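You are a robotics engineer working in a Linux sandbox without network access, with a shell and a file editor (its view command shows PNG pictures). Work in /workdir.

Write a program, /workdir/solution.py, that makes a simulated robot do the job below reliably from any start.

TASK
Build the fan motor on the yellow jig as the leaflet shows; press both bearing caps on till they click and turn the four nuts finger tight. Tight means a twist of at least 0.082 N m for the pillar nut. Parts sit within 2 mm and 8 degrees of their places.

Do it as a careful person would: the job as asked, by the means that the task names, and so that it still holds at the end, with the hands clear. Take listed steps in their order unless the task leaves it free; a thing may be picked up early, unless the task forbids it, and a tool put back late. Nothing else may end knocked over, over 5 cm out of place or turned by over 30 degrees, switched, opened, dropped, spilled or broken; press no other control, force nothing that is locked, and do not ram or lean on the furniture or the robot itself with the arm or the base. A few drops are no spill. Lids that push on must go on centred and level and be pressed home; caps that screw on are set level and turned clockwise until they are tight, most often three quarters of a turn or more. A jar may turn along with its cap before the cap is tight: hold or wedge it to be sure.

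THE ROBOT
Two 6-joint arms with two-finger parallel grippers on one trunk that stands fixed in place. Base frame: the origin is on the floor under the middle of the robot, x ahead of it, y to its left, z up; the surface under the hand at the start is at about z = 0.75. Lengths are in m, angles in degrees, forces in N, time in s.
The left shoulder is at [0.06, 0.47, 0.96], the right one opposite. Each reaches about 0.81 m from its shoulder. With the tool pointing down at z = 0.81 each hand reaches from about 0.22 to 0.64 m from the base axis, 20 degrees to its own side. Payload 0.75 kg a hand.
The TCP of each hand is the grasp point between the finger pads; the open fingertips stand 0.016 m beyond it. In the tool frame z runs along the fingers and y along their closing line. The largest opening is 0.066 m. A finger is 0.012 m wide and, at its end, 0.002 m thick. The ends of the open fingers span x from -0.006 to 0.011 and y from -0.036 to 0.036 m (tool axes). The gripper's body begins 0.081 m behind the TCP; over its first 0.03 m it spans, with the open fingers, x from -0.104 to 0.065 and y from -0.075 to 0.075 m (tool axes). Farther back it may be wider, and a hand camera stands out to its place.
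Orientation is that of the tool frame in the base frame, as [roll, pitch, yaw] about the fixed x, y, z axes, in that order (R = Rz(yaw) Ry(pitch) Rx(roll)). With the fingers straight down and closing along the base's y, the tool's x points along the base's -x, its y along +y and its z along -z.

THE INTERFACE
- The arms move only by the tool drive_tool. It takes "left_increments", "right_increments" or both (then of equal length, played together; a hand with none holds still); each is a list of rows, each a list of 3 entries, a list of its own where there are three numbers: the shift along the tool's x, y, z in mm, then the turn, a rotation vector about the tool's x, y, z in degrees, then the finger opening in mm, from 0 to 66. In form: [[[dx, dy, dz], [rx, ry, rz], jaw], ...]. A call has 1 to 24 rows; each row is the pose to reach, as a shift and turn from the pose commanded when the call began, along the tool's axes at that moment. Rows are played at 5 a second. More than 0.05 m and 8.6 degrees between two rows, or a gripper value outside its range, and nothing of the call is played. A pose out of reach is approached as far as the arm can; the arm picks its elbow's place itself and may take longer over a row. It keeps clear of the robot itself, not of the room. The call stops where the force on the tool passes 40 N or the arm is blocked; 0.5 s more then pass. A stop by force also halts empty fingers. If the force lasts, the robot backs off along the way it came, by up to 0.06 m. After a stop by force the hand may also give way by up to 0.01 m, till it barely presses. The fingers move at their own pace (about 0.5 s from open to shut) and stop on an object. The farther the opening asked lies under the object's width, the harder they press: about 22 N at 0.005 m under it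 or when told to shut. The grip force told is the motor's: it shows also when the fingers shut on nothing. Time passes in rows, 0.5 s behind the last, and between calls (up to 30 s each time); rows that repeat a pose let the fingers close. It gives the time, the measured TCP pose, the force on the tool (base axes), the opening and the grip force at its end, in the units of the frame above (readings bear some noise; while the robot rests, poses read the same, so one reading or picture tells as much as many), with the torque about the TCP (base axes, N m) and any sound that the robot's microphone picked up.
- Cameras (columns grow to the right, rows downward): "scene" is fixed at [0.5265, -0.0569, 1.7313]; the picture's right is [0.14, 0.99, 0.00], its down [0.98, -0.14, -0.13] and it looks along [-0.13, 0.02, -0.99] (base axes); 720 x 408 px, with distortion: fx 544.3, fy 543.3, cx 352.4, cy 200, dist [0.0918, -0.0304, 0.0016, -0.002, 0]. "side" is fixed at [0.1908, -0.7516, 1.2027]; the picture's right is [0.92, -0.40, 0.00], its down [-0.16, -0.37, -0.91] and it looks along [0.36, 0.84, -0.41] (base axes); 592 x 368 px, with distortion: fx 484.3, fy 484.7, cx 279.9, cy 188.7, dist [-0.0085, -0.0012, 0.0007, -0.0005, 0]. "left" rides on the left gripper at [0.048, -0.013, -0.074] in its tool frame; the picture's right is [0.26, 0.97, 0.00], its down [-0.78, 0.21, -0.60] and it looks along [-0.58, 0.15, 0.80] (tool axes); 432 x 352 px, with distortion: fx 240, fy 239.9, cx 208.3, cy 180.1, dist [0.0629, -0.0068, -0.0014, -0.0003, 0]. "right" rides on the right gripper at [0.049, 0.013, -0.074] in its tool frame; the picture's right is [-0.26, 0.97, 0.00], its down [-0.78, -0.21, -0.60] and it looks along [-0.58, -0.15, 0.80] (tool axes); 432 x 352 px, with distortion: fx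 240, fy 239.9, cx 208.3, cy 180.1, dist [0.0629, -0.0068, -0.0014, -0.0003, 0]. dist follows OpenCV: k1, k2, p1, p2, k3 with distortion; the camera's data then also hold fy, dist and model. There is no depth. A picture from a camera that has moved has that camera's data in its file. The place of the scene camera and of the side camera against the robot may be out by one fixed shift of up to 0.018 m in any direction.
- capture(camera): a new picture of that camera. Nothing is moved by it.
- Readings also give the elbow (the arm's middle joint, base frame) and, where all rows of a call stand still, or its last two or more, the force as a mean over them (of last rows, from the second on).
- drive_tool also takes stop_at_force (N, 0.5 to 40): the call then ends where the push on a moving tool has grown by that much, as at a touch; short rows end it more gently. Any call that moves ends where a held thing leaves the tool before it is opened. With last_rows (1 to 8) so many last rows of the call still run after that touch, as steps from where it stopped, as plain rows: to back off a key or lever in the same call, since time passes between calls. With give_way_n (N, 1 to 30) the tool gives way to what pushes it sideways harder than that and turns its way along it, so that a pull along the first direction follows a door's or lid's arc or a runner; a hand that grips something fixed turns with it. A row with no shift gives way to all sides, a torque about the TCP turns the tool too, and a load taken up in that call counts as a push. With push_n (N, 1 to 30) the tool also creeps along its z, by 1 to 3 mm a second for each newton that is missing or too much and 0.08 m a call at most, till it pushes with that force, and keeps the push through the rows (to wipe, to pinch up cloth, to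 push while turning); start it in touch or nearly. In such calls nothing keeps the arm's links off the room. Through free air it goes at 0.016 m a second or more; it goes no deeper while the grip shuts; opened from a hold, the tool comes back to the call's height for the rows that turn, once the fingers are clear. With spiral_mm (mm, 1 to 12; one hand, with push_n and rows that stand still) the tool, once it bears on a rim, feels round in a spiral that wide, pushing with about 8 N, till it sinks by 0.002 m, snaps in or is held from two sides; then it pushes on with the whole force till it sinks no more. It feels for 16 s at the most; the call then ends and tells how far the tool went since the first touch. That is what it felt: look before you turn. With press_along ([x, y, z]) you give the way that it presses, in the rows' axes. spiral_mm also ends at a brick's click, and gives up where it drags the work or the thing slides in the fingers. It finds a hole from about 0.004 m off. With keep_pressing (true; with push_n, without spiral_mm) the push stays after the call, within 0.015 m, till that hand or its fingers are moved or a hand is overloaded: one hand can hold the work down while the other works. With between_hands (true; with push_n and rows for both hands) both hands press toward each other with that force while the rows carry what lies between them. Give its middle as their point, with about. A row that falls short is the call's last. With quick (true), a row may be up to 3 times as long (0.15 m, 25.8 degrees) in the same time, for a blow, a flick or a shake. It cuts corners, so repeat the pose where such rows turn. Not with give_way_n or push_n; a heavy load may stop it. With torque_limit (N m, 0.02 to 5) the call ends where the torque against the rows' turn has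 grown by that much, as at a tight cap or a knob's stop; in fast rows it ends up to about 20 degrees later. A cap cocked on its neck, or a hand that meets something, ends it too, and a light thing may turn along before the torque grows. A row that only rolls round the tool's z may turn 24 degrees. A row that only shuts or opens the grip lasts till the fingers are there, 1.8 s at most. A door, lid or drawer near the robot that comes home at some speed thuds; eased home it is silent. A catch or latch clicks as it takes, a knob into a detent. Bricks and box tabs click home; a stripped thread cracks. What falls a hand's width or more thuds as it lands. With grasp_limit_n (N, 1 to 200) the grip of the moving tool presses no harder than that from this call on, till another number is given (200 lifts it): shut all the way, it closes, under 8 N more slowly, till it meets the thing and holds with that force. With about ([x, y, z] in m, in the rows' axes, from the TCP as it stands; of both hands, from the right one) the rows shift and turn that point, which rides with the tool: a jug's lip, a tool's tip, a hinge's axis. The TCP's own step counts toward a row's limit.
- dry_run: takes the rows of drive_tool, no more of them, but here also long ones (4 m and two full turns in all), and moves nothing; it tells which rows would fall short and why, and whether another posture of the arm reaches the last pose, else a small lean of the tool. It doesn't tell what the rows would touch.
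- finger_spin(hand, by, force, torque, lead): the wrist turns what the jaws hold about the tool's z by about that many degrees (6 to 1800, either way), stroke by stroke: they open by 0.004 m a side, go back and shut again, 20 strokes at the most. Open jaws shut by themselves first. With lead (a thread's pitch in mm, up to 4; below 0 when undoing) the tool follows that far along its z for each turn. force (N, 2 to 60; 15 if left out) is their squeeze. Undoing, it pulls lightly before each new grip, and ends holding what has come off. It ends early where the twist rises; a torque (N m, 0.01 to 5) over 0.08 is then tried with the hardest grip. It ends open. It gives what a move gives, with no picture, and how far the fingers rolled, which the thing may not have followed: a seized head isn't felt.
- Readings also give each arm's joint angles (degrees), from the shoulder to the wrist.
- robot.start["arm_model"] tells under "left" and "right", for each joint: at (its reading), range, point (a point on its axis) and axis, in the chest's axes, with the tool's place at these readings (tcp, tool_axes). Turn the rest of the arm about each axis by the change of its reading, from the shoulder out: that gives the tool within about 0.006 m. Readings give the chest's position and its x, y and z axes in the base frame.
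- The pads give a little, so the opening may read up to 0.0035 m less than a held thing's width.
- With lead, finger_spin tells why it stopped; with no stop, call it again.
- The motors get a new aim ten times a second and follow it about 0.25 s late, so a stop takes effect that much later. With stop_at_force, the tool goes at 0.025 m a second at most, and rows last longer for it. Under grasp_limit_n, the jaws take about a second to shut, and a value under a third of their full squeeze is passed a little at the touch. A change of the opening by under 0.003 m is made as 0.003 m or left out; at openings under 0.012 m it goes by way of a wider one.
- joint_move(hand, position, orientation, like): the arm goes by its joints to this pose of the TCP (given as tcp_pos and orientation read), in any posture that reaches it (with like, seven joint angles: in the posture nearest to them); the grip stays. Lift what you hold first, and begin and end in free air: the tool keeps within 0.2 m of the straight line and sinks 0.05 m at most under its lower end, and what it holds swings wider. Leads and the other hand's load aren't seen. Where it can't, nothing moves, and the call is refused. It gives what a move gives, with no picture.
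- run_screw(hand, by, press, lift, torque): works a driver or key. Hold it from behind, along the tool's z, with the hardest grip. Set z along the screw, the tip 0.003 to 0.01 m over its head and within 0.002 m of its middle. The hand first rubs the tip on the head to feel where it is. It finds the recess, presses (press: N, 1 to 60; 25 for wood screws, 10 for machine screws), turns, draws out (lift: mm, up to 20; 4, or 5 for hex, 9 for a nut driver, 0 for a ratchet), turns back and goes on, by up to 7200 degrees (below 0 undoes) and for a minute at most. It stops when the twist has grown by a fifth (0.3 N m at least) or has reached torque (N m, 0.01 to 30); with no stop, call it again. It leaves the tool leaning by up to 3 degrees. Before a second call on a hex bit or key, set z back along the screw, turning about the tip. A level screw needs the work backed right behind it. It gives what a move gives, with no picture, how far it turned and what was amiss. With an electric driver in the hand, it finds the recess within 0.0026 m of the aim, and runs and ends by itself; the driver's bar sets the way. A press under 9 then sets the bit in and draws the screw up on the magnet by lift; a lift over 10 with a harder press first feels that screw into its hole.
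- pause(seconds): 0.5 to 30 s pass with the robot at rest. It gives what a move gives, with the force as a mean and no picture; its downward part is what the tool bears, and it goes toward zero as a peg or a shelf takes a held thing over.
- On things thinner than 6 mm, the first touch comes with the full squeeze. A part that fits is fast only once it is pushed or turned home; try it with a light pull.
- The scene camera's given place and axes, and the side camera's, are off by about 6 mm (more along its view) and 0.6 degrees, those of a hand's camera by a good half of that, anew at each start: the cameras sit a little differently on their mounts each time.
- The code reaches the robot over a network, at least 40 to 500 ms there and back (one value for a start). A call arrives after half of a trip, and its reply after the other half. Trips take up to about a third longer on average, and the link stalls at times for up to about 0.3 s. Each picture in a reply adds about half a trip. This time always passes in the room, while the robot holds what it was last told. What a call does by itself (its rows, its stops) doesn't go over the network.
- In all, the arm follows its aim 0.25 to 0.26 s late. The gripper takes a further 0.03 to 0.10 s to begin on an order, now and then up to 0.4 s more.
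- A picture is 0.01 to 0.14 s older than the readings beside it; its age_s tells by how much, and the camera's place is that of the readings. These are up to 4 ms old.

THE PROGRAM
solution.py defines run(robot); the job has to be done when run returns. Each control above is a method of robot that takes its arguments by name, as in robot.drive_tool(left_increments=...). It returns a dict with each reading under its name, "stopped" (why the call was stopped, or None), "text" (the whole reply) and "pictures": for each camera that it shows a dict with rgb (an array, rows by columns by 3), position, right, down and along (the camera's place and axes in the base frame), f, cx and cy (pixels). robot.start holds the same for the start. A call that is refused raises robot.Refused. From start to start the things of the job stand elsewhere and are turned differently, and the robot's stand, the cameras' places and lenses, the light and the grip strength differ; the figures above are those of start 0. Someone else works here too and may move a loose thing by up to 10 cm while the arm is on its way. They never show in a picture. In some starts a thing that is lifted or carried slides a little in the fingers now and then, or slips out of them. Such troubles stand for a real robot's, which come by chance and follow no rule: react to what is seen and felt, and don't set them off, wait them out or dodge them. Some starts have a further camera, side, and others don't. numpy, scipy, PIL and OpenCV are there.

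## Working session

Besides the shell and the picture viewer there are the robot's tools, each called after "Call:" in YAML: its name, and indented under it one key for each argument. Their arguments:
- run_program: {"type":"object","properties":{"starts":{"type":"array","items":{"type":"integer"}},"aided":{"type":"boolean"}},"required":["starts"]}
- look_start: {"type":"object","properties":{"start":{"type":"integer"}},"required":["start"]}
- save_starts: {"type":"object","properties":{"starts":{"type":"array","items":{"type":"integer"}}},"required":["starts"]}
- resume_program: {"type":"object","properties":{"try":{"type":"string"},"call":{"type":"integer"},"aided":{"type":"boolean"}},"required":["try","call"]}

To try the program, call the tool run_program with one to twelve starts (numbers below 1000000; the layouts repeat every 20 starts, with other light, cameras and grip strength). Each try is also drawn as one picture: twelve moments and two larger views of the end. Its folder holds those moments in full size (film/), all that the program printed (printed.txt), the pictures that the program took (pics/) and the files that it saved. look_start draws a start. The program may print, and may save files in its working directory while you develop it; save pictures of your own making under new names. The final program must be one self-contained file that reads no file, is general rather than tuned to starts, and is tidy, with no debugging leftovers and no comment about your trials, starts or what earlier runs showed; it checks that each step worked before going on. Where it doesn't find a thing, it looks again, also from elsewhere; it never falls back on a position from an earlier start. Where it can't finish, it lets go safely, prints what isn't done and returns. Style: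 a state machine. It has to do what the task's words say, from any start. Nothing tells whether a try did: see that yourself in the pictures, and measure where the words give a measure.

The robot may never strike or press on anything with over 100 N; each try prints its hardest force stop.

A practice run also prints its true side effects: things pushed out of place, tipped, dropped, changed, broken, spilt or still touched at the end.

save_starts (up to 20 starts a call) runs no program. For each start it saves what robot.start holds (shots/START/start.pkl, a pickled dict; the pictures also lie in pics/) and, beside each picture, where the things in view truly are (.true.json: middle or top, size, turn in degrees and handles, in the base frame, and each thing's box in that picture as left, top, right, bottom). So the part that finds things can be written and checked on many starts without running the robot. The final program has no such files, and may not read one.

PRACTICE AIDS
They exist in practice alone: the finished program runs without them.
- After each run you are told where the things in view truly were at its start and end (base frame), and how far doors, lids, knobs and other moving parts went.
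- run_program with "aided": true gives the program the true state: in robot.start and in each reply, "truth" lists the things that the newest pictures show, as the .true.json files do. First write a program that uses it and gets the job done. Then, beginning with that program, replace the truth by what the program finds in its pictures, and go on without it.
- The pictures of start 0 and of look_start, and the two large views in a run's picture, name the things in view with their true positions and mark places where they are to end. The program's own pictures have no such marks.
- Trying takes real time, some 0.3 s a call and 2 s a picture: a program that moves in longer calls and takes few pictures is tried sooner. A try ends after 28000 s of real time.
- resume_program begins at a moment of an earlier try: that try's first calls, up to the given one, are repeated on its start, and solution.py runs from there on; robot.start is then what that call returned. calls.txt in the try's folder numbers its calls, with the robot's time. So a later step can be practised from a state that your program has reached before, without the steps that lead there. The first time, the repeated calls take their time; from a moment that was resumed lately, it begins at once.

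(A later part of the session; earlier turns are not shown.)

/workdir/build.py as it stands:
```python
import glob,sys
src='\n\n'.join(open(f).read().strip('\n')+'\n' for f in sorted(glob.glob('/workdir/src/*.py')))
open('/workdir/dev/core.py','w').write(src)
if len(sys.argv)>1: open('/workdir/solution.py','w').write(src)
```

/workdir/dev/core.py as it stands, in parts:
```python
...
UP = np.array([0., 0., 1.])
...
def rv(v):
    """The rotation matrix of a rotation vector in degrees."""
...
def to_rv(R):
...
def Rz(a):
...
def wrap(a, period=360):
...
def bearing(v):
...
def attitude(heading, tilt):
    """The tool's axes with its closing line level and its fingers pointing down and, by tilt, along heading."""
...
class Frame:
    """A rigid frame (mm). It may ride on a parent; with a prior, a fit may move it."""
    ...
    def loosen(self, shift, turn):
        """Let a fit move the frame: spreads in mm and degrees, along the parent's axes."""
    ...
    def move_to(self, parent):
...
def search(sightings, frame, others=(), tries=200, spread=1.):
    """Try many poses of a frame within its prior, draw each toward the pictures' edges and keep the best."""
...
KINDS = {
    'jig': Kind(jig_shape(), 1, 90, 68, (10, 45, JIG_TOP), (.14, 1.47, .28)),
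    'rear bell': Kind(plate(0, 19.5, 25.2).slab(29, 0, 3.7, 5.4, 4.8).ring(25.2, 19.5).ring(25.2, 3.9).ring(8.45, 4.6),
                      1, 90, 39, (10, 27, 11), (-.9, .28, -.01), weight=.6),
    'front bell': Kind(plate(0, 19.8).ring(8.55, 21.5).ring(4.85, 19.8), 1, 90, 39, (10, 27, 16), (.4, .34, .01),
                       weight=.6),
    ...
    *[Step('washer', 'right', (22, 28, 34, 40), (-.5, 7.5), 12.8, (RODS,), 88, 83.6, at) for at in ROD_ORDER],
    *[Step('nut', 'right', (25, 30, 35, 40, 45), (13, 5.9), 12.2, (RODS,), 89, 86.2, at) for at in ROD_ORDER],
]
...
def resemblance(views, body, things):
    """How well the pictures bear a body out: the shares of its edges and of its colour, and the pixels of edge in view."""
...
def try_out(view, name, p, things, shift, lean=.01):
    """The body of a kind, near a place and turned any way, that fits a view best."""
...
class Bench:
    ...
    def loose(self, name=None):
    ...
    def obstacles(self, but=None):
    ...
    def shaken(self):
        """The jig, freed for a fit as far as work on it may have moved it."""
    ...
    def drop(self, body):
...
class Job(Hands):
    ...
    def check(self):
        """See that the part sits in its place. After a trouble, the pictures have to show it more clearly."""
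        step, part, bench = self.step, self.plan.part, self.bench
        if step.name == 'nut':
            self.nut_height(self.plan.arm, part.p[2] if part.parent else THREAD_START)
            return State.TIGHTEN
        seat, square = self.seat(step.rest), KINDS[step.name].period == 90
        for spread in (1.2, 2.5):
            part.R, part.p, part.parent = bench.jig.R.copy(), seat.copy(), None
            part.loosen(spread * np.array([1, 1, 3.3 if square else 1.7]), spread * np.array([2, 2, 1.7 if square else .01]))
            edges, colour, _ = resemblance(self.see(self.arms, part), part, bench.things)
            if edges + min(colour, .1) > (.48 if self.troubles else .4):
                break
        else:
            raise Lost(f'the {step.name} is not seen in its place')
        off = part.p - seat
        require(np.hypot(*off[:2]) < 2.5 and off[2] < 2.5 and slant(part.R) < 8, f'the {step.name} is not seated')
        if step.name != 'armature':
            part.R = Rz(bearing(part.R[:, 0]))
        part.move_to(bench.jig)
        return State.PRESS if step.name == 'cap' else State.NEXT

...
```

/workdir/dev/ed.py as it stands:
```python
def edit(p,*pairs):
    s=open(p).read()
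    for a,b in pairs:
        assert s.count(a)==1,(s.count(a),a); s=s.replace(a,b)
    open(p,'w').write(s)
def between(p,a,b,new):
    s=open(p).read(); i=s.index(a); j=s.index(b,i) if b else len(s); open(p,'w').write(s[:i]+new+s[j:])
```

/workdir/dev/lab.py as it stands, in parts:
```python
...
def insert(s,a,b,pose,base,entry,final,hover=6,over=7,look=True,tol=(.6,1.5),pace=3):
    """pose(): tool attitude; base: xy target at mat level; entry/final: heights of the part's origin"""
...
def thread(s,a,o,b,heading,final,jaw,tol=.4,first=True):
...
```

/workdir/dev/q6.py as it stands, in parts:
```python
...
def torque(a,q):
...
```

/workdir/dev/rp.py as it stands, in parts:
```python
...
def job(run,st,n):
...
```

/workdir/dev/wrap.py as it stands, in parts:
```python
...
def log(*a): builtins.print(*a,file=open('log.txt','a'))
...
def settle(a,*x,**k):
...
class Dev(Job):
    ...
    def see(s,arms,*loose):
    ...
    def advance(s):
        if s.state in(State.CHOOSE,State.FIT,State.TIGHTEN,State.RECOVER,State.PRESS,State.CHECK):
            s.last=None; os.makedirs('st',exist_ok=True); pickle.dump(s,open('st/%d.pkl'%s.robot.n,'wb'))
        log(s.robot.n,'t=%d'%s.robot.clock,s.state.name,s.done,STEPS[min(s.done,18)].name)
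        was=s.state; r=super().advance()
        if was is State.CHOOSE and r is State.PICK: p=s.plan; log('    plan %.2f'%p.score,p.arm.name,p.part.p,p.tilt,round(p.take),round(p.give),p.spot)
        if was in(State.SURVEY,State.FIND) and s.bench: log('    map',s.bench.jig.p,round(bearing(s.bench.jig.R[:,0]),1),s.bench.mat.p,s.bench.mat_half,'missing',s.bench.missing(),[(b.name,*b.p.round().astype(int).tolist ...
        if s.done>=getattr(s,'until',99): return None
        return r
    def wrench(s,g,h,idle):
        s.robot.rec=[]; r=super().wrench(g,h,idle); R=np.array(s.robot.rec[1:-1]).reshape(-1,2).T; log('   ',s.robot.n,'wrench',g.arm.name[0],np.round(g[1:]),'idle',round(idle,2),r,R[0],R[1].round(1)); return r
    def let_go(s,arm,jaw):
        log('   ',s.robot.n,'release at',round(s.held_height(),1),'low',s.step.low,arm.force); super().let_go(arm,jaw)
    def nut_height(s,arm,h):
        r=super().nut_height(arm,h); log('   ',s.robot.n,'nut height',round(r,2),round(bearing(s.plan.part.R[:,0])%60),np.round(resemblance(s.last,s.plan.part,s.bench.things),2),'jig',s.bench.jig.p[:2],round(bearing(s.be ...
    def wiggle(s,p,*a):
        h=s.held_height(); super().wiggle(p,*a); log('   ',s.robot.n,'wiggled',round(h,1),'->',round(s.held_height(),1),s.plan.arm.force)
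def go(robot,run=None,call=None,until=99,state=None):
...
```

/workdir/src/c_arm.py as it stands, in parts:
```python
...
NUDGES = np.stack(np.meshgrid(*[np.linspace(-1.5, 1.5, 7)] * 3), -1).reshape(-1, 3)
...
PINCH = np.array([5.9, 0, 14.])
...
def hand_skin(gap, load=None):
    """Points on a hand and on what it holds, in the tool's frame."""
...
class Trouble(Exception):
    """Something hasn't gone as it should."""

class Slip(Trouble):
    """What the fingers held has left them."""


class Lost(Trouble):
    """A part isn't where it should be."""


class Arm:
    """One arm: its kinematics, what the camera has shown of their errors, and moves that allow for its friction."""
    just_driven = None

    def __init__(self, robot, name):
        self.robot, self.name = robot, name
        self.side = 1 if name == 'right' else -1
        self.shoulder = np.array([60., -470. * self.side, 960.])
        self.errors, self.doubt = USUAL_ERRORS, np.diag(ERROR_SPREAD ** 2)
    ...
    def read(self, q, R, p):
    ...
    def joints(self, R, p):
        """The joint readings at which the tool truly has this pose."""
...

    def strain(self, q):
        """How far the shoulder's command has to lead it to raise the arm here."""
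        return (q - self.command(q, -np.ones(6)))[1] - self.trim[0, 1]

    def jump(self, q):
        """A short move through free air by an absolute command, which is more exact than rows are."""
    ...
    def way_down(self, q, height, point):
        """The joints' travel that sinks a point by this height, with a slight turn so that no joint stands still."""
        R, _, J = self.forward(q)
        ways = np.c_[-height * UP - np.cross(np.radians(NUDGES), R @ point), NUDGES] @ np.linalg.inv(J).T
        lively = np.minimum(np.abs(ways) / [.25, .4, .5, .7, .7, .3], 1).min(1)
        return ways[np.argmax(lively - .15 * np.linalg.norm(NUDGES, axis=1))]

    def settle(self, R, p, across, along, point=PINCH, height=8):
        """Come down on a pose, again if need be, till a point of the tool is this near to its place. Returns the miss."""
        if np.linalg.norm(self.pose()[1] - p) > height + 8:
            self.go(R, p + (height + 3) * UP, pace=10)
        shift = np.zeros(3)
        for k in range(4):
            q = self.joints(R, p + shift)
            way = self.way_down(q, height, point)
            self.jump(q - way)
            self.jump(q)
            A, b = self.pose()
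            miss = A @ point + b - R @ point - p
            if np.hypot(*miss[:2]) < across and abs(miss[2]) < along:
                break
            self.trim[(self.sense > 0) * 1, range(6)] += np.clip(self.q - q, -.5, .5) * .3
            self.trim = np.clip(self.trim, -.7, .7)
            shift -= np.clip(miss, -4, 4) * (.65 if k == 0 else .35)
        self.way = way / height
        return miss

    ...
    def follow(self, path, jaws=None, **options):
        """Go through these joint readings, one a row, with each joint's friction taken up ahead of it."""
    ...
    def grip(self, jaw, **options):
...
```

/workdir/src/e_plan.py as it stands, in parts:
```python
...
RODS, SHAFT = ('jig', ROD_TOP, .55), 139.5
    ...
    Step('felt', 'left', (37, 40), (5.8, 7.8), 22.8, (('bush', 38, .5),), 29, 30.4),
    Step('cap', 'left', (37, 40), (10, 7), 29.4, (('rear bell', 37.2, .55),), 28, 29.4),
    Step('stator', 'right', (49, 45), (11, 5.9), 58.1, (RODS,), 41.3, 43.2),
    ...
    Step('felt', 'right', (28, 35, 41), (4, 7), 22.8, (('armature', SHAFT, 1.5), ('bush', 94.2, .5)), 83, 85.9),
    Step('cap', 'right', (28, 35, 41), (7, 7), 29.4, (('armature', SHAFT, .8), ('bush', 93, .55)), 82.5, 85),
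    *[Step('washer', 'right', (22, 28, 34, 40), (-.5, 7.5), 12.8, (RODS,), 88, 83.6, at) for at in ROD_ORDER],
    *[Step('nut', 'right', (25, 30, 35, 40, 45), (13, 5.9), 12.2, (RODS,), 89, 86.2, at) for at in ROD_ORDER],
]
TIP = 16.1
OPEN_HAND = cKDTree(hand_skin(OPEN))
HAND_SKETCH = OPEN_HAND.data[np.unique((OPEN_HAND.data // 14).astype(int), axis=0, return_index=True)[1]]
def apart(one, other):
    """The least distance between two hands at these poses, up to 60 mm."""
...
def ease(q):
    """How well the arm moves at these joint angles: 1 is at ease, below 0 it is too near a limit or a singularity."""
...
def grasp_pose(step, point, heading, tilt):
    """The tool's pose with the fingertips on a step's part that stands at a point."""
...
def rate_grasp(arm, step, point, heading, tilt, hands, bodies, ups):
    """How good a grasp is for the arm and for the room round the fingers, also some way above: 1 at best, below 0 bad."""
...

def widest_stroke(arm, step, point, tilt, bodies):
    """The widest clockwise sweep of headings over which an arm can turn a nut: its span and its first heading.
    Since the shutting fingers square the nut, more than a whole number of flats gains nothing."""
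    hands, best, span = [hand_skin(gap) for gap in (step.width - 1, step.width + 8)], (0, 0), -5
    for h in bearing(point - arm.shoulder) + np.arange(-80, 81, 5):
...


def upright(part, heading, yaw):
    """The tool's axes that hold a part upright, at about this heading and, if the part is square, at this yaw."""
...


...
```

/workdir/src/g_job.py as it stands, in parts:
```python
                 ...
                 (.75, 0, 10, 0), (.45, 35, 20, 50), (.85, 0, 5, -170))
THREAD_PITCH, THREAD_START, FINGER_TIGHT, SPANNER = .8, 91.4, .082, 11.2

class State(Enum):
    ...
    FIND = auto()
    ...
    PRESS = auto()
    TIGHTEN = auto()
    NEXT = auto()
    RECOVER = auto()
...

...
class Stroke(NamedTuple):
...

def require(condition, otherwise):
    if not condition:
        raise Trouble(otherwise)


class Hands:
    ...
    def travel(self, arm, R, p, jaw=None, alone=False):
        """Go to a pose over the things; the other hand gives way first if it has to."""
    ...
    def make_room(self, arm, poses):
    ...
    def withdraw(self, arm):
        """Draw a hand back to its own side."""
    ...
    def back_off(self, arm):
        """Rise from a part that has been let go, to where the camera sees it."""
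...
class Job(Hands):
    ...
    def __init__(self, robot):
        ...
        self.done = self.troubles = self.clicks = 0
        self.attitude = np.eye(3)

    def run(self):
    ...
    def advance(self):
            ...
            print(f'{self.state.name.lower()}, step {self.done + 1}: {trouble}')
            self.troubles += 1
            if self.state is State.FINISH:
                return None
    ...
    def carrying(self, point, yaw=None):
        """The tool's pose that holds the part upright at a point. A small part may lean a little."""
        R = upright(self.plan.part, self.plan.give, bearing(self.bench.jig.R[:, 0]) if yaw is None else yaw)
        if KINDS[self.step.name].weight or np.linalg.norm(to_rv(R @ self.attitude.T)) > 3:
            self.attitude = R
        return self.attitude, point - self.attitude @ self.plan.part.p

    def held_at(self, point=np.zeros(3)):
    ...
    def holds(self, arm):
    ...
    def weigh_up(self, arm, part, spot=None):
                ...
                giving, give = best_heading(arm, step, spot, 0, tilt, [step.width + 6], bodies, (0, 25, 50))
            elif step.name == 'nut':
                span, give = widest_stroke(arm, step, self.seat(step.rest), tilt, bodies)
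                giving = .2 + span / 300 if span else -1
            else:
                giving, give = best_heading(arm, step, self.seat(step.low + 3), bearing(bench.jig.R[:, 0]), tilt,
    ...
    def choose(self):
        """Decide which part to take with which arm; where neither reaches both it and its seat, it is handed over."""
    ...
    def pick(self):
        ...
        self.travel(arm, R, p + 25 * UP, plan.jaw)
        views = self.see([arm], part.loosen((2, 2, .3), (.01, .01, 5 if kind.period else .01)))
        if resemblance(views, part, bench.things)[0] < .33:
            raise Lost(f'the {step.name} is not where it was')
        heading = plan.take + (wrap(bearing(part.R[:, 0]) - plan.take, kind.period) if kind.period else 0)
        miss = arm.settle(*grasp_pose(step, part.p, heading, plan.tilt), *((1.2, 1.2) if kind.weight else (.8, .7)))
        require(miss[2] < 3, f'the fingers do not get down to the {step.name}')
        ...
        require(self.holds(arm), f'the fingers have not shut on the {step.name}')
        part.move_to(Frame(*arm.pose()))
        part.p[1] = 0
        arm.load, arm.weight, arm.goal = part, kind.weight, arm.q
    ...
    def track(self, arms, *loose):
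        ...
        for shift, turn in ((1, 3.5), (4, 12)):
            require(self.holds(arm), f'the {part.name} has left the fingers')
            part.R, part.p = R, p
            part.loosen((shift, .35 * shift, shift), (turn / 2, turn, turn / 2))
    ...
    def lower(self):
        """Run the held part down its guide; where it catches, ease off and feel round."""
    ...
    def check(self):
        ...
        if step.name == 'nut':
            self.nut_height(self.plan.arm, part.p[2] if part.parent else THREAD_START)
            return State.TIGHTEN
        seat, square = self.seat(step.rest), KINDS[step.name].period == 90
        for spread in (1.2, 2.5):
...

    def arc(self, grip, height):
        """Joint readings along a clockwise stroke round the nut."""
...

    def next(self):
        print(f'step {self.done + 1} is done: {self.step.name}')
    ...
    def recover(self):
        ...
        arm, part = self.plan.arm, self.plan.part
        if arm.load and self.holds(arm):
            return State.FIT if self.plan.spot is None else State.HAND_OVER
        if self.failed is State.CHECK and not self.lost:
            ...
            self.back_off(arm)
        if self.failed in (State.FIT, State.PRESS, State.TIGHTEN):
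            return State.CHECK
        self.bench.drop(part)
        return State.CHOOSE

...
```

View /workdir/runs/051_start127/film.png

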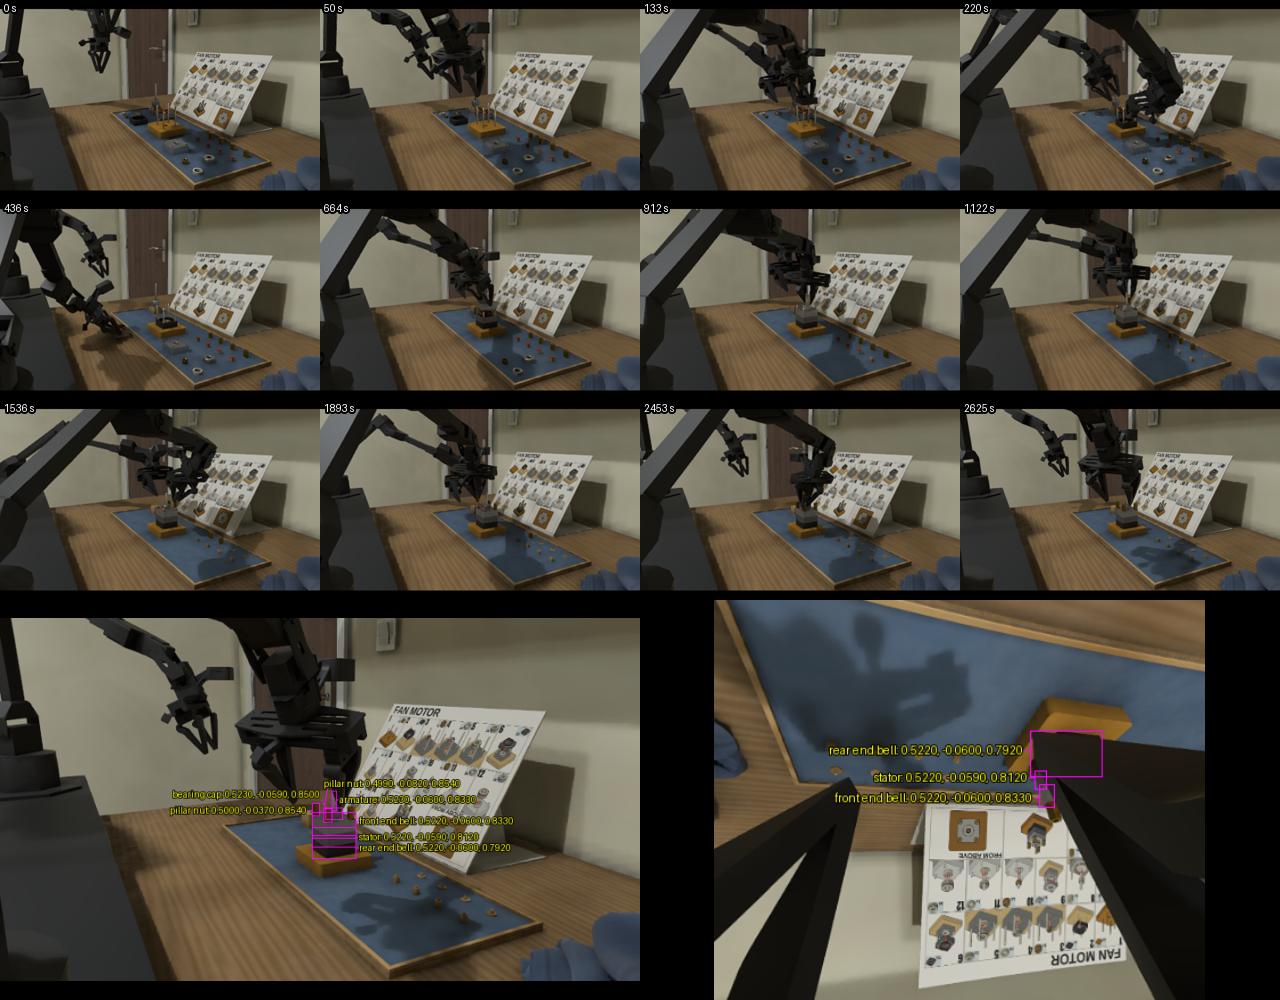

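```bash
cd /workdir && python3 - <<'EOF'
import glob,re
for k in ('3','10'):
  print('\nstep',k)
  for f in sorted(glob.glob('runs/048*/log.txt')+glob.glob('runs/05[01]*/log.txt')):
    st=('','');out=[]
    for l in open(f):
        m=re.match(r'\d+ t=\d+ (\w+) (\d+)',l)
        if m: st=m.group(1,2)
        if st[1]!=k: continue
        if 'snap' in l: out.append('*'+st[0][0]+l.split()[1])
        m=re.search(r'(\d+) release at (\S+) low.*\[(.*)\]',l)
        if m: out.append('@%s %s F%s'%(m.group(1),m.group(2),m.group(3).split()[2]))
    if out: print(f.split('/')[1][-3:],*[o if '*P' not in o else 'P' for o in out],end=' | ')
EOF
```

```text
step 3
101 P | 103 P | 104 P | 105 *F149 | 106 P | 107 P | 108 P | 109 P | 110 @162 29.4 F1.7 P | 112 @156 29.6 F1.7 P | 113 @143 29.3 F3. P | 114 @169 30.2 F5. P | 115 @155 30.9 F-1.9 P | 116 @148 30.0 F2.7 P | 117 @189 29.6 F2.8 P | 118 @171 29.5 F1.9 P | 122 @139 29.5 F3. P | 123 @172 29.6 F2.4 P | 124 @155 29.9 F2.2 P | 125 @152 29.8 F2.7 P | 126 @184 29.6 F1. P | 127 @170 29.7 F4. P | 128 @213 29.5 F4.8 P | 129 @139 29.4 F2.1 P | 130 @153 29.9 F3.7 P | 131 @149 29.9 F3.6 P | 
step 10
103 P | 105 P | 106 *F469 | 107 *F430 | 110 @473 84.8 F5.1 P | 112 @488 85.6 F6.3 P | 113 @448 85.5 F4.3 P | 114 @436 84.9 F3.9 P | 115 @449 84.8 F3.8 P | 116 @499 84.9 F7.4 P | 117 @470 85.0 F5.3 P | 118 @481 85.2 F7.7 P | 122 @408 84.9 F5. P | 123 @442 85.6 F6.3 P | 124 @447 85.3 F5.3 P | 125 @402 84.7 F5.3 P | 126 @486 85.6 F5.3 P | 127 @430 85.3 F4.1 *F431 | 128 @468 86.0 F4.5 P | 129 @450 85.4 F3.3 P | 130 @403 85.8 F3.1 P | 131 @417 85.0 F4.2 P | 
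```

```bash
cd /workdir && cat > /tmp/e3.py <<'EOF'
exec(open('dev/ed.py').read())
A='src/c_arm.py'; G='src/g_job.py'; P='src/e_plan.py'
between(A,'class Slip(Trouble)','class Arm:','''class Lost(Trouble):
    """A part isn't where it should be."""


class Slip(Lost):
    """What the fingers held has left them."""


''')
edit(A,('''            self.trim[(self.sense > 0) * 1, range(6)] += np.clip(self.q - q, -.5, .5) * .3
            self.trim = np.clip(self.trim, -.7, .7)
''','''            self.retrim()
'''),
('''    def strain(self, q):
''','''    def retrim(self):
        """Allow for what the joints, in the sense that they moved, have ended off their goal."""
        self.trim[(self.sense > 0) * 1, range(6)] += np.clip(self.q - self.goal, -.5, .5) * .3
        self.trim = np.clip(self.trim, -.8, .8)

    def miss(self, R, p, point=PINCH):
        """How far a point of the tool is from where a pose would have it."""
        A, b = self.pose()
        return A @ point + b - R @ point - p

    def strain(self, q):
'''),
('''            A, b = self.pose()
            miss = A @ point + b - R @ point - p
''','''            miss = self.miss(R, p, point)
'''),
("return ways[np.argmax(lively - .15 * np.linalg.norm(NUDGES, axis=1))]",
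 "way = ways[np.argmax(lively - .15 * np.linalg.norm(NUDGES, axis=1))]\n        return way / max(np.abs(way).max() / 10, 1)"))
edit(P,("(('rear bell', 37.2, .55),), 28, 29.4)","(('rear bell', 37.2, .55),), 28.7, 29.4)"),
("('bush', 93, .55)), 82.5, 85)","('bush', 93, .55)), 84.4, 85)"),
("12.2, (RODS,), 89, 86.2, at)","12.2, (RODS,), 90.2, 86.6, at)"))
between(P,'def widest_stroke','def upright','''def rate_turns(arm, step, point, tilt, bodies):
    """Headings round a nut, 5 degrees apart, and how good each is for an arm."""
    hands = [hand_skin(gap) for gap in (step.width - 1, step.width + 8)]
    headings = bearing(point - arm.shoulder) + np.arange(-80, 81, 5)
    return headings, [rate_grasp(arm, step, point, h, tilt, hands, bodies, (-1, 6)) for h in headings]


def best_start(arm, step, point, tilt, bodies):
    """The best heading from which an arm can give a nut its first turn, with its score."""
    (headings, rates), n = rate_turns(arm, step, point, tilt, bodies), FIRST_TURN // 5
    return max((min(rates[k - n:k + 1]) + rates[k] / 10, headings[k]) for k in range(n, len(rates)))


def widest_stroke(arm, step, point, tilt, bodies):
    """The widest clockwise sweep of headings over which an arm can turn a nut: its span and its first heading.
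    Since the shutting fingers square the nut, more than a whole number of flats gains nothing."""
    best, span = (0, 0), -5
    for heading, rate in zip(*rate_turns(arm, step, point, tilt, bodies)):
        span = span + 5 if rate > .3 else -5
        best = max(best, (span, heading))
    span = min(best[0], 120 if best[0] >= 120 else 60)
    return span, best[1] - (best[0] - span) / 2


''')
edit(P,("TIP = 16.1\n","TIP, FIRST_TURN = 16.1, 20\n"))
edit(G,("    TIGHTEN = auto()\n","    THREAD = auto()\n    RUN_DOWN = auto()\n    TIGHTEN = auto()\n"),
("THREAD_PITCH, THREAD_START, FINGER_TIGHT, SPANNER = .8, 91.4, .082, 11.2","THREAD_PITCH, THREAD_START, FINGER_TIGHT, SPANNER = .8, 91.7, .082, 10.9"),
('''                span, give = widest_stroke(arm, step, self.seat(step.rest), tilt, bodies)
                giving = .2 + span / 300 if span else -1
''','''                giving, give = best_start(arm, step, self.seat(step.low), tilt, bodies)
'''),
('''        self.attitude = np.eye(3)
''','''        self.attitude, self.stroke, self.idle = np.eye(3), None, 0.
'''),
("            self.troubles += 1\n","            self.troubles += 4 if self.state is State.FIND else 1\n"),
('''        """The tool's pose that holds the part upright at a point. A small part may lean a little."""
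        R = upright(self.plan.part, self.plan.give, bearing(self.bench.jig.R[:, 0]) if yaw is None else yaw)
        if KINDS[self.step.name].weight or np.linalg.norm(to_rv(R @ self.attitude.T)) > 3:
            self.attitude = R
        return self.attitude, point - self.attitude @ self.plan.part.p
''','''        """The tool's pose that holds the part at a point, as upright as the arm's reach allows.
        A small part may lean a little."""
        plan = self.plan
        R = upright(plan.part, plan.give, bearing(self.bench.jig.R[:, 0]) if yaw is None else yaw)
        back = to_rv(attitude(plan.give, plan.tilt) @ R.T)
        for _ in range(8):
            if ease(plan.arm.joints(R, point - R @ plan.part.p)) < -.4:
                R = rv(back / 8) @ R
        if KINDS[self.step.name].weight or np.linalg.norm(to_rv(R @ self.attitude.T)) > 3:
            self.attitude = R
        return self.attitude, point - self.attitude @ plan.part.p
'''),
("(.01, .01, 5 if kind.period else .01)))","(.01, .01, {0: .01, 60: 20, 90: 5}[kind.period])))"),
('''        miss = arm.settle(*grasp_pose(step, part.p, heading''','''        require(abs(heading - plan.take) < 15, f'the {step.name} is turned otherwise than it seemed')
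        miss = arm.settle(*grasp_pose(step, part.p, heading'''),
('''        part.move_to(Frame(*arm.pose()))
''','''        if step.name == 'nut':
            part.R = Rz(heading)
        part.move_to(Frame(*arm.pose()))
'''),
('''            require(self.holds(arm), f'the {part.name} has left the fingers')
''','''            require(self.holds(arm), f'the {part.name} has left the fingers', Slip)
'''),
('''def require(condition, otherwise):
    if not condition:
        raise Trouble(otherwise)
''','''def require(condition, otherwise, kind=Trouble):
    if not condition:
        raise kind(otherwise)
'''),
('''        if resemblance(views, part, bench.things)[0] < .33:
            raise Lost(f'the {step.name} is not where it was')
''','''        require(resemblance(views, part, bench.things)[0] > .33, f'the {step.name} is not where it was', Lost)
'''),
('''        if step.name == 'nut':
            return State.TIGHTEN
        self.lower()''','''        if step.name == 'nut':
            return State.THREAD
        self.lower()'''),
('''            self.nut_height(self.plan.arm, part.p[2] if part.parent else THREAD_START)
            return State.TIGHTEN
''','''            self.sight_nut(part.p[2] if part.parent else THREAD_START)
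            return State.RUN_DOWN
'''),
('''        if arm.load and self.holds(arm):
''','''        if arm.load and self.holds(arm) and self.failed is not State.THREAD:
'''),
('''        if self.failed in (State.FIT, State.PRESS, State.TIGHTEN):
            return State.CHECK
        self.bench.drop(part)
''','''        if self.failed not in (State.PICK, State.HAND_OVER, State.CHECK):
            return State.CHECK
        if self.lost or self.troubles > 1:
            self.bench.drop(part)
'''))
between(G,'    def arc(self','    def next(self','''    def thread(self):
        """Give the nut a first turn while pressing it onto its rod, so that the thread holds it, and let go."""
        arm, step = self.plan.arm, self.step
        (R, p), centre = arm.pose(arm.goal), self.seat(step.low)
        arm.follow([arm.joints(Rz(-a) @ R, centre + Rz(-a) @ (p - centre) - min(a / 2, 3) * UP)
                    for a in np.linspace(0, FIRST_TURN, 9)[1:]])
        self.let_go(arm, step.width + 8)
        self.plan.part.move_to(self.bench.jig)
        return State.RUN_DOWN

    def nut_pose(self, heading):
        """The tool's pose with the fingertips on the nut."""
        height = max(self.plan.part.p[2] - THREAD_PITCH / 2, self.step.rest)
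        return grasp_pose(self.step, self.seat(height), heading, self.stroke.tilt)

    def arc(self):
        """Joint readings along a clockwise stroke round the nut."""
        arm, _, span, first = self.stroke
        return [arm.joints(*self.nut_pose(h)) for h in np.linspace(first, first - span, int(span / 7) + 2)]

    def straddle(self):
        """Bring the open fingers round the nut, to where a stroke begins."""
        arm, pose = self.stroke.arm, self.nut_pose(self.stroke.first)
        if np.linalg.norm(arm.miss(*pose)) > 2:
            arm.settle(*pose, 1.2, 1.6)

    def rehearse(self):
        """Go through a stroke step by step with open fingers, so that the arm learns its errors and its friction there.
        Returns the twist that the arm reads with nothing to turn."""
        arm, arc, twists = self.stroke.arm, self.arc(), []
        for path in (arc[1:], arc[-2::-1]):
            for q in path:
                arm.follow([q])
                arm.retrim()
                twists.append(arm.torque[2])
            arm.jump(arm.goal)
            self.see([arm])
        return np.median(twists[:len(arc) - 1])

    def unwind(self, arc):
        """Open the fingers and go back to the start of a stroke."""
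        arm = self.stroke.arm
        reached = np.linalg.norm(arc - arm.goal, axis=1).argmin()
        arm.follow([arm.goal] * 2 + arc[reached::-1], self.step.width + 8)

    def spin(self, jaw):
        """One stroke with the fingers barely shut, like a spanner's, so that they don't drag the jig about."""
        arm, arc = self.stroke.arm, self.arc()
        turn, back = [arm.goal] * 2 + arc[1:], [arc[-1]] * 2 + arc[-2::-1]
        try:
            arm.follow(turn + back, [jaw] * len(turn) + [self.step.width + 8] * len(back))
        except Slip:
            self.unwind(arc)

    def wrench(self):
        """One slow stroke at full squeeze. It ends where the nut takes the twist and forces the fingers apart."""
        arm, arc, tight = self.stroke.arm, self.arc(), False
        with suppress(Slip):
            arm.grip(0)
            for q in arc[1:]:
                if self.holds(arm) and not tight:
                    arm.follow([q])
                    tight = arm.torque[2] - self.idle > 1.5 * FINGER_TIGHT and arm.gap > self.step.width - .5
        self.unwind(arc)
        return tight

    def sight_nut(self, height):
        """See where the jig is now and how far down its rod the nut is, which should be at about this height."""
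        arm, nut, bench = self.plan.arm, self.plan.part, self.bench
        arm.jump(arm.goal)
        bench.drop(nut)
        view, = self.see([arm], bench.shaken())
        found = try_out(view, 'nut', self.seat(height), bench.things, (.3, .3, 1.5))
        nut.R, nut.p, nut.parent = found.R, found.p, None
        bench.things.append(nut.move_to(bench.jig))
        require(resemblance([view], nut, bench.things)[0] > .45, 'the nut is not seen on its rod', Lost)

    def take_up_stroke(self):
        """Choose the arm and the tilt that turn the nut farthest in one stroke, and bring that hand to it."""
        step, plan = self.step, self.plan
        seat, bodies = self.seat(step.rest), self.bench.obstacles(plan.part)
        strokes = [Stroke(arm, tilt, *widest_stroke(arm, step, seat, tilt, bodies)) for arm in self.arms for tilt in step.tilts]
        self.stroke = max(strokes, key=lambda s: s.span + 12 * (s.arm is plan.arm) - s.tilt / 5)
        arm = self.stroke.arm
        require(self.stroke.span >= 35, 'there is no room to turn the nut')
        if arm is not plan.arm:
            self.withdraw(plan.arm)
        self.plan = plan._replace(arm=arm)
        self.make_room(arm, [arm.pose(q) for q in self.arc()])
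        R, p = self.nut_pose(self.stroke.first)
        self.travel(arm, R, p + 22 * UP, step.width + 8)
        self.sight_nut(plan.part.p[2])
        self.straddle()

    def run_down(self):
        """Turn the nut down its rod, a turn at a time, till it goes no farther. Where it lags, the fingers shut closer."""
        self.take_up_stroke()
        self.idle = self.rehearse()
        nut, jaw = self.plan.part, SPANNER
        while jaw > SPANNER - 4:
            before = nut.p[2]
            self.straddle()
            for _ in range(3 if self.stroke.span > 60 else 6):
                self.spin(jaw)
            self.sight_nut(max(before - THREAD_PITCH, self.step.rest))
            if before - nut.p[2] < .45:
                if nut.p[2] < self.step.rest + 2:
                    return State.TIGHTEN
                jaw -= .8
        raise Trouble('the nut does not run down')

    def tighten(self):
        """Turn the nut at full squeeze till it has twice withstood the twist that is asked for."""
        proofs = 0
        for _ in range(12):
            self.straddle()
            proofs += self.wrench()
            self.sight_nut(self.plan.part.p[2])
            if proofs == 2:
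                self.back_off(self.plan.arm)
                return State.NEXT
        raise Trouble('the nut is not tight')

''')
edit('dev/wrap.py',("State.TIGHTEN,State.RECOVER","State.TIGHTEN,State.THREAD,State.RUN_DOWN,State.RECOVER"))
between('dev/wrap.py','    def wrench(s','    def let_go','''    def wrench(s):
        g=s.stroke; s.robot.rec=[]; r=super().wrench(); R=np.array(s.robot.rec[1:-1]).reshape(-1,2).T; log('   ',s.robot.n,'wrench',g.arm.name[0],np.round(g[1:]),'idle',round(s.idle,2),r,R[0],R[1].round(1)); return r
    def rehearse(s):
        r=super().rehearse(); log('   ',s.robot.n,'rehearsed',s.stroke.arm.name[0],np.round(s.stroke[1:]),s.stroke.arm.trim.ravel()); return r
    def straddle(s):
        log('   ',s.robot.n,'straddle',s.stroke.arm.miss(*s.nut_pose(s.stroke.first))); super().straddle()
''')
between('dev/wrap.py','    def nut_height','    def wiggle','''    def sight_nut(s,h):
        super().sight_nut(h); log('   ',s.robot.n,'nut height',round(s.plan.part.p[2],2),round(bearing(s.plan.part.R[:,0])%60),np.round(resemblance(s.last,s.plan.part,s.bench.things),2),'jig',s.bench.jig.p[:2],round(bearing(s.bench.jig.R[:,0]),1))
''')
EOF
python3 /tmp/e3.py && python3 build.py && cat > /tmp/t1.py <<'EOF'
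import sys; sys.path.insert(0,'/workdir/dev')
from rp import *
j=job('051_start129',713,714); j.plan=None; j.choose(); p=j.plan; print(p.score,p.tilt,p.take,p.give,p.jaw,bearing(p.part.R[:,0]))
part=min(j.bench.loose('nut'),key=lambda b:np.linalg.norm(b.p[:2]-[626,-274])); j.arms[1].gap=25
j.see([j.arms[1]],part.loosen((2,2,.3),(.01,.01,20)))
for d in range(15,19):
    j.done=d; st=j.step; bodies=j.bench.obstacles()
    for a in j.arms: print(d,a.name,[(t,*np.round(best_start(a,st,j.seat(st.low),t,bodies),2).tolist(),int(widest_stroke(a,st,j.seat(st.rest),t,bodies)[0])) for t in st.tilts])
EOF
python3 /tmp/t1.py
```

```text
0.9529992824942687 25 37.854329298689606 83.06570385796226 25.2 37.854329298689606
    715 see r 0.70/577 sur [ 0.1  0.3 -0.1] 0.1 | nut 0.83 0.52 253 moved [0.3 0.2 0.1] [ 0. -0. 23.] at [ 100.8 -208.9    1.9] [-0. -0. 61.]
15 left [(25, -1.67, 33.58, 0), (30, -1.67, 33.58, 0), (35, -0.04, -36.42, 0), (40, 0.09, -51.42, 0), (45, 0.09, -56.42, 0)]
15 right [(25, 0.11, 56.23, 0), (30, 0.11, 56.23, 0), (35, 0.11, 56.23, 0), (40, 0.11, 56.23, 0), (45, 0.11, 56.23, 0)]
16 left [(25, -1.67, 31.22, 0), (30, -1.67, 31.22, 0), (35, -1.67, -8.78, 0), (40, -1.79, -43.78, 0), (45, -0.19, -38.78, 0)]
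16 right [(25, 1.1, 83.07, 45), (30, 1.1, 88.07, 55), (35, 1.1, 93.07, 60), (40, 1.1, 98.07, 60), (45, 1.1, 98.07, 55)]
17 left [(25, -0.5, -39.21, 0), (30, 0.81, -39.21, 45), (35, 1.1, -24.21, 60), (40, 1.1, -14.21, 60), (45, 1.1, -9.21, 60)]
17 right [(25, 1.1, 28.95, 55), (30, 1.1, 33.95, 60), (35, 1.1, 43.95, 60), (40, 1.1, 28.95, 60), (45, 1.1, 23.95, 55)]
18 left [(25, -1.67, 28.47, 0), (30, -1.67, 28.47, 0), (35, -0.45, -41.53, 0), (40, 0.57, -36.53, 25), (45, 1.1, -31.53, 40)]
18 right [(25, 1.1, 110.73, 120), (30, 1.1, 110.73, 120), (35, 1.1, 110.73, 120), (40, 1.1, 115.73, 120), (45, 1.1, 115.73, 60)]
```

```bash
cd /workdir && cat > /tmp/t1.py <<'EOF'
import sys; sys.path.insert(0,'/workdir/dev')
from rp import *
for run,n in (('051_start129',576),('051_start126',622),('051_start123',569),('051_start127',560)):
    j=job(run,n,n); j.choose(); p=j.plan; st=j.step; bodies=j.bench.obstacles(); print(run,p.arm.name,round(p.score,2),p.tilt,round(p.take),round(p.give))
    for a in j.arms: print('  ',a.name,[(t,*np.round(best_start(a,st,j.seat(st.low),t,bodies),1).tolist(),int(widest_stroke(a,st,j.seat(st.rest),t,bodies)[0])) for t in st.tilts])
EOF
python3 /tmp/t1.py; python3 dev/brief.py 051_128 0 75 | cut -c1-180 | tail -32
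```

```text
051_start129 right 0.28 25 -7 56
   left [(25, -1.7, 33.6, 0), (30, -1.7, 33.6, 0), (35, 0.0, -36.4, 0), (40, 0.9, -41.4, 30), (45, 1.1, -46.4, 45)]
   right [(25, 0.3, 56.4, 15), (30, 0.2, 56.4, 15), (35, 0.2, 56.4, 10), (40, 0.1, 56.4, 10), (45, 0.1, 56.4, 10)]
051_start126 right 0.26 25 -6 57
   left [(25, -1.7, 33.3, 0), (30, -0.6, -36.7, 0), (35, 0.6, -41.7, 25), (40, 1.1, -46.7, 40), (45, 0.9, -56.7, 50)]
   right [(25, 0.3, 57.2, 15), (30, 0.2, 57.2, 15), (35, 0.2, 57.2, 15), (40, 0.1, 57.2, 10), (45, 0.1, 57.2, 0)]
051_start123 right 0.14 25 -15 57
   left [(25, -1.7, 33.4, 0), (30, -0.4, -36.6, 0), (35, 0.6, -41.6, 25), (40, 1.1, -46.6, 40), (45, 1.0, -56.6, 55)]
   right [(25, 0.1, 56.5, 15), (30, 0.1, 56.5, 15), (35, 0.0, 56.5, 15), (40, 0.0, 56.5, 15), (45, -0.0, 56.5, 0)]
051_start127 right 0.32 25 -15 57
   left [(25, -1.7, 34.1, 0), (30, -1.7, 34.1, 0), (35, -0.1, -35.9, 0), (40, 0.8, -40.9, 30), (45, 1.1, -45.9, 45)]
   right [(25, 0.3, 56.7, 15), (30, 0.3, 56.7, 10), (35, 0.2, 56.7, 10), (40, 0.2, 56.7, 10), (45, 0.2, 56.7, 10)]
24 l 0.71/2253 [0.3 -0.2 -1.1] 0.3 | rear bell 0.79 0.42 1221 mv[-0.2 -0.1 0.4] [0 0 0] at [-49 133.6 0.5] [0 0 1]
27 settle l 3 [-0.71 -0.83 0.35]
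30 l 0.68/2132 [-0.1 -0.5 0.1] 0.1 | rear bell 0.72 0.28 1207 mv[0.2 0.2 -0.1] [0 0 0] at [-50.3 132.5 29.7] [0 0 1]
30 t=63 HAND_OVER 0 rear bell
32 l 0.73/2165 [-0.4 1.6 0.1] 0.2 | rear bell 0.80 0.26 1210 mv[0.1 0 -0.1] [0 0 0] at [-154.8 57 3.4] [0 0 0]
33 release at -6.8 low 21.5 [-3 5.1 6.6]
37 l 0.73/2254 [0.1 0.1 -0.3] 0.1 | rear bell 0.84 0.48 942 mv[1 -0.4 -0.9] [0 0 0] at [-152.4 52.1 -7.7] [0 0 0]
37 t=76 CHOOSE 0 rear bell
plan 1.00 right [361.46 -2.75 747.23] 22 0 2 None
37 t=76 PICK 0 rear bell
41 r 0.78/2668 [0.4 0.2 1] 0.3 | rear bell 0.83 0.25 1264 mv[0.5 0.1 0] [0 0 0] at [-151.9 52.1 -7.7] [0 0 0]
44 settle r 3 [-0.65 -0.51 -0.43]
47 r 0.77/2445 [0.1 0 0.3] 0.1 | rear bell 0.77 0.19 1239 mv[0 0 0] [0 0 0] at [-152.2 51.9 22.8] [0 0 0]
47 t=97 FIT 0 rear bell
!! 49 drive_tool stopped in row 5 (right hand): the held thing left the tool; the commanded pose is now the measured one []
>>> fit, step 1: the right arm stopped short: stopped in row 5 (right hand): the held thing left the tool; the commanded pose is now the measured one
50 t=106 RECOVER 0 rear bell
50 release at 77.2 low 21.5 [-1.9 -3.4 -2]
53 t=112 CHECK 0 rear bell
55 l 0.59/2057 [-0.1 -0.6 0] 0.4 r 0.66/2040 [-0.7 -0.2 0.3] 0.1 | rear bell 0.21 0.02 796 mv[0 -0.1 1.8] [2 3 1] at [0 -0.1 25.6] [2 3 2]
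57 l 0.68/2096 [0 0 0] 0.0 r 0.69/1988 [-0.1 0 0.1] 0.0 | rear bell 0.53 0.00 623 mv[4 0.7 -5.1] [16 1 0] at [4 0.7 18.7] [16 1 2]
>>> check, step 1: the rear bell is not seated
57 t=112 RECOVER 0 rear bell
57 t=112 PICK 0 rear bell
59 r 0.51/1968 [0.3 0 -0.7] 0.1 | rear bell 0.16 0.00 836 mv[2.8 -0.3 0] [0 0 4] at [6.8 0.4 18.7] [16 1 6]
>>> pick, step 1: the rear bell is not where it was
59 t=120 RECOVER 0 rear bell
62 t=126 CHOOSE 0 rear bell
62 t=126 FIND 0 rear bell
67 l 0.73/1890 [-0.2 0.2 0.1] 0.1 r 0.75/2076 [-0.2 0.3 -0.2] 0.2
71 l 0.81/1420 [0.1 0.2 -0.1] 0.1 r 0.78/1787 [0.1 0.2 -0.1] 0.0
75 l 0.69/1187 [0 -0.2 0] 0.1 r 0.75/1721 [0.1 0.1 0.1] 0.1
```

```bash
cd /workdir && cat > /tmp/e4.py <<'EOF'
exec(open('dev/ed.py').read())
G='src/g_job.py'
edit(G,("        for spread in (1.2, 2.5):\n","        for spread, least in ((1.2, .4), (2.5, .5)):\n"),
("            if edges + min(colour, .1) > (.48 if self.troubles else .4):\n","            off = part.p - seat\n            if edges + min(colour, .1) > least + .08 * bool(self.troubles) and off[2] > -4:\n"),
("        off = part.p - seat\n        require(np.hypot","        require(np.hypot"))
edit('src/e_plan.py',("(25, 30, 35, 40, 45), (13, 5.9)","(25, 30, 35, 40, 45, 50), (13, 5.9)"))
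EOF
python3 /tmp/e4.py && python3 build.py && cat > solution.py <<'EOF'
import sys; sys.path.insert(0,'/workdir/dev')
from wrap import go
def run(robot): go(robot)  # 2
EOF
python3 - <<'EOF'
import ast,builtins,sys
src=open('/workdir/dev/core.py').read(); t=ast.parse(src)
names={n.id for n in ast.walk(t) if isinstance(n,ast.Name) and isinstance(n.ctx,ast.Load)}
defs={n.id for n in ast.walk(t) if isinstance(n,ast.Name) and isinstance(n.ctx,ast.Store)}|{n.name for n in ast.walk(t) if isinstance(n,(ast.FunctionDef,ast.ClassDef))}|{a.arg for n in ast.walk(t) if isinstance(n,ast.arguments) for a in n.args+n.kwonlyargs+[x for x in (n.vararg,n.kwarg) if x]}|{(a.asname or a.name) for n in ast.walk(t) if isinstance(n,(ast.Import,ast.ImportFrom)) for a in n.names}|set(dir(builtins))|{'trouble'}
print('undefined',names-defs)
attrs={n.attr for n in ast.walk(t) if isinstance(n,ast.Attribute)}
print('unused',[n.name for n in ast.walk(t) if isinstance(n,(ast.FunctionDef,ast.ClassDef)) and n.name not in names|attrs and not n.name.startswith('__')])
selfattrs={n.attr for n in ast.walk(t) if isinstance(n,ast.Attribute) and isinstance(n.value,ast.Name) and n.value.id=='self' and isinstance(n.ctx,ast.Load)}
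stored={n.attr for n in ast.walk(t) if isinstance(n,ast.Attribute) and isinstance(n.ctx,ast.Store)}|{n.name for n in ast.walk(t) if isinstance(n,ast.FunctionDef)}
print('no such attr',selfattrs-stored)
EOF
```

```text
undefined set()
unused ['survey', 'find', 'choose', 'pick', 'hand_over', 'check', 'press', 'thread', 'run_down', 'tighten', 'next', 'recover', 'finish']
no such attr set()
```

```bash
cd /workdir && cp solution.py /tmp/full.py && cat > solution.py <<'EOF'
import sys; sys.path.insert(0,'/workdir/dev')
from wrap import go
def run(robot): go(robot,'051_start130',682,until=18,state='THREAD')
EOF
```

```text
(no output)
```

Call:
resume_program:
  try: "051_start130"
  call: 682

```text
start 130: the program ran to its end; ended at 1726 s after 246 calls; force stops 0; side effects: none; picture: runs/053_start130/film.png
truly, at the start (base frame, m): rear end bell middle [0.475, 0.075, 0.768], turned -90.0 degrees; front end bell middle [0.475, -0.195, 0.769], turned -90.0 degrees; stator middle [0.585, 0.075, 0.778], turned -90.0 degrees; armature middle [0.595, 0.165, 0.825], turned -90.0 degrees; nylon spacer middle [0.595, 0.215, 0.764], turned -90.0 degrees; shaft bush middle [0.455, 0.155, 0.763], turned -90.0 degrees; felt ring middle [0.455, 0.208, 0.762], turned -90.0 degrees; shaft bush middle [0.455, -0.275, 0.763], turned -90.0 degrees; felt ring middle [0.455, -0.328, 0.762], turned -90.0 degrees; fibre washer middle [0.57, -0.175, 0.769], turned -90.0 degrees; fibre washer middle [0.57, -0.223, 0.769], turned -90.0 degrees; fibre washer middle [0.57, -0.271, 0.769], turned -90.0 degrees; fibre washer middle [0.57, -0.319, 0.769], turned -90.0 degrees; bearing cap middle [0.515, 0.175, 0.764], turned -90.0 degrees; bearing cap middle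 [0.515, -0.295, 0.764], turned -90.0 degrees; pillar nut middle [0.62, -0.175, 0.769], turned -90.0 degrees
truly, at the end (base frame, m): rear end bell middle [0.521, -0.061, 0.792], turned -91.0 degrees; front end bell middle [0.521, -0.06, 0.833], turned -91.0 degrees; stator middle [0.521, -0.06, 0.812], turned -91.0 degrees; armature middle [0.521, -0.061, 0.833], turned -122.0 degrees; shaft bush middle [0.521, -0.061, 0.847], turned -113.0 degrees; fibre washer middle [0.499, -0.082, 0.843], turned -73.0 degrees; fibre washer middle [0.499, -0.038, 0.843], turned -110.0 degrees; fibre washer middle [0.543, -0.083, 0.843], turned -54.0 degrees; fibre washer middle [0.544, -0.039, 0.843], turned -38.0 degrees; bearing cap middle [0.521, -0.06, 0.848], turned -93.0 degrees; pillar nut middle [0.62, -0.175, 0.769], turned -90.0 degrees; pillar nut middle [0.499, -0.038, 0.854], turned -164.0 degrees; pillar nut middle [0.543, -0.083, 0.854], turned -37.0 degrees; pillar nut middle [0.544, -0.038, 0.854], turned -74.0 degrees; motor jig middle [0.521, -0.06, 0.805], turned -91.0 degrees; motor tray middle [0.535, -0.06, 0.769], turned -90.0 degrees
END 928 1725.5 done 18
```

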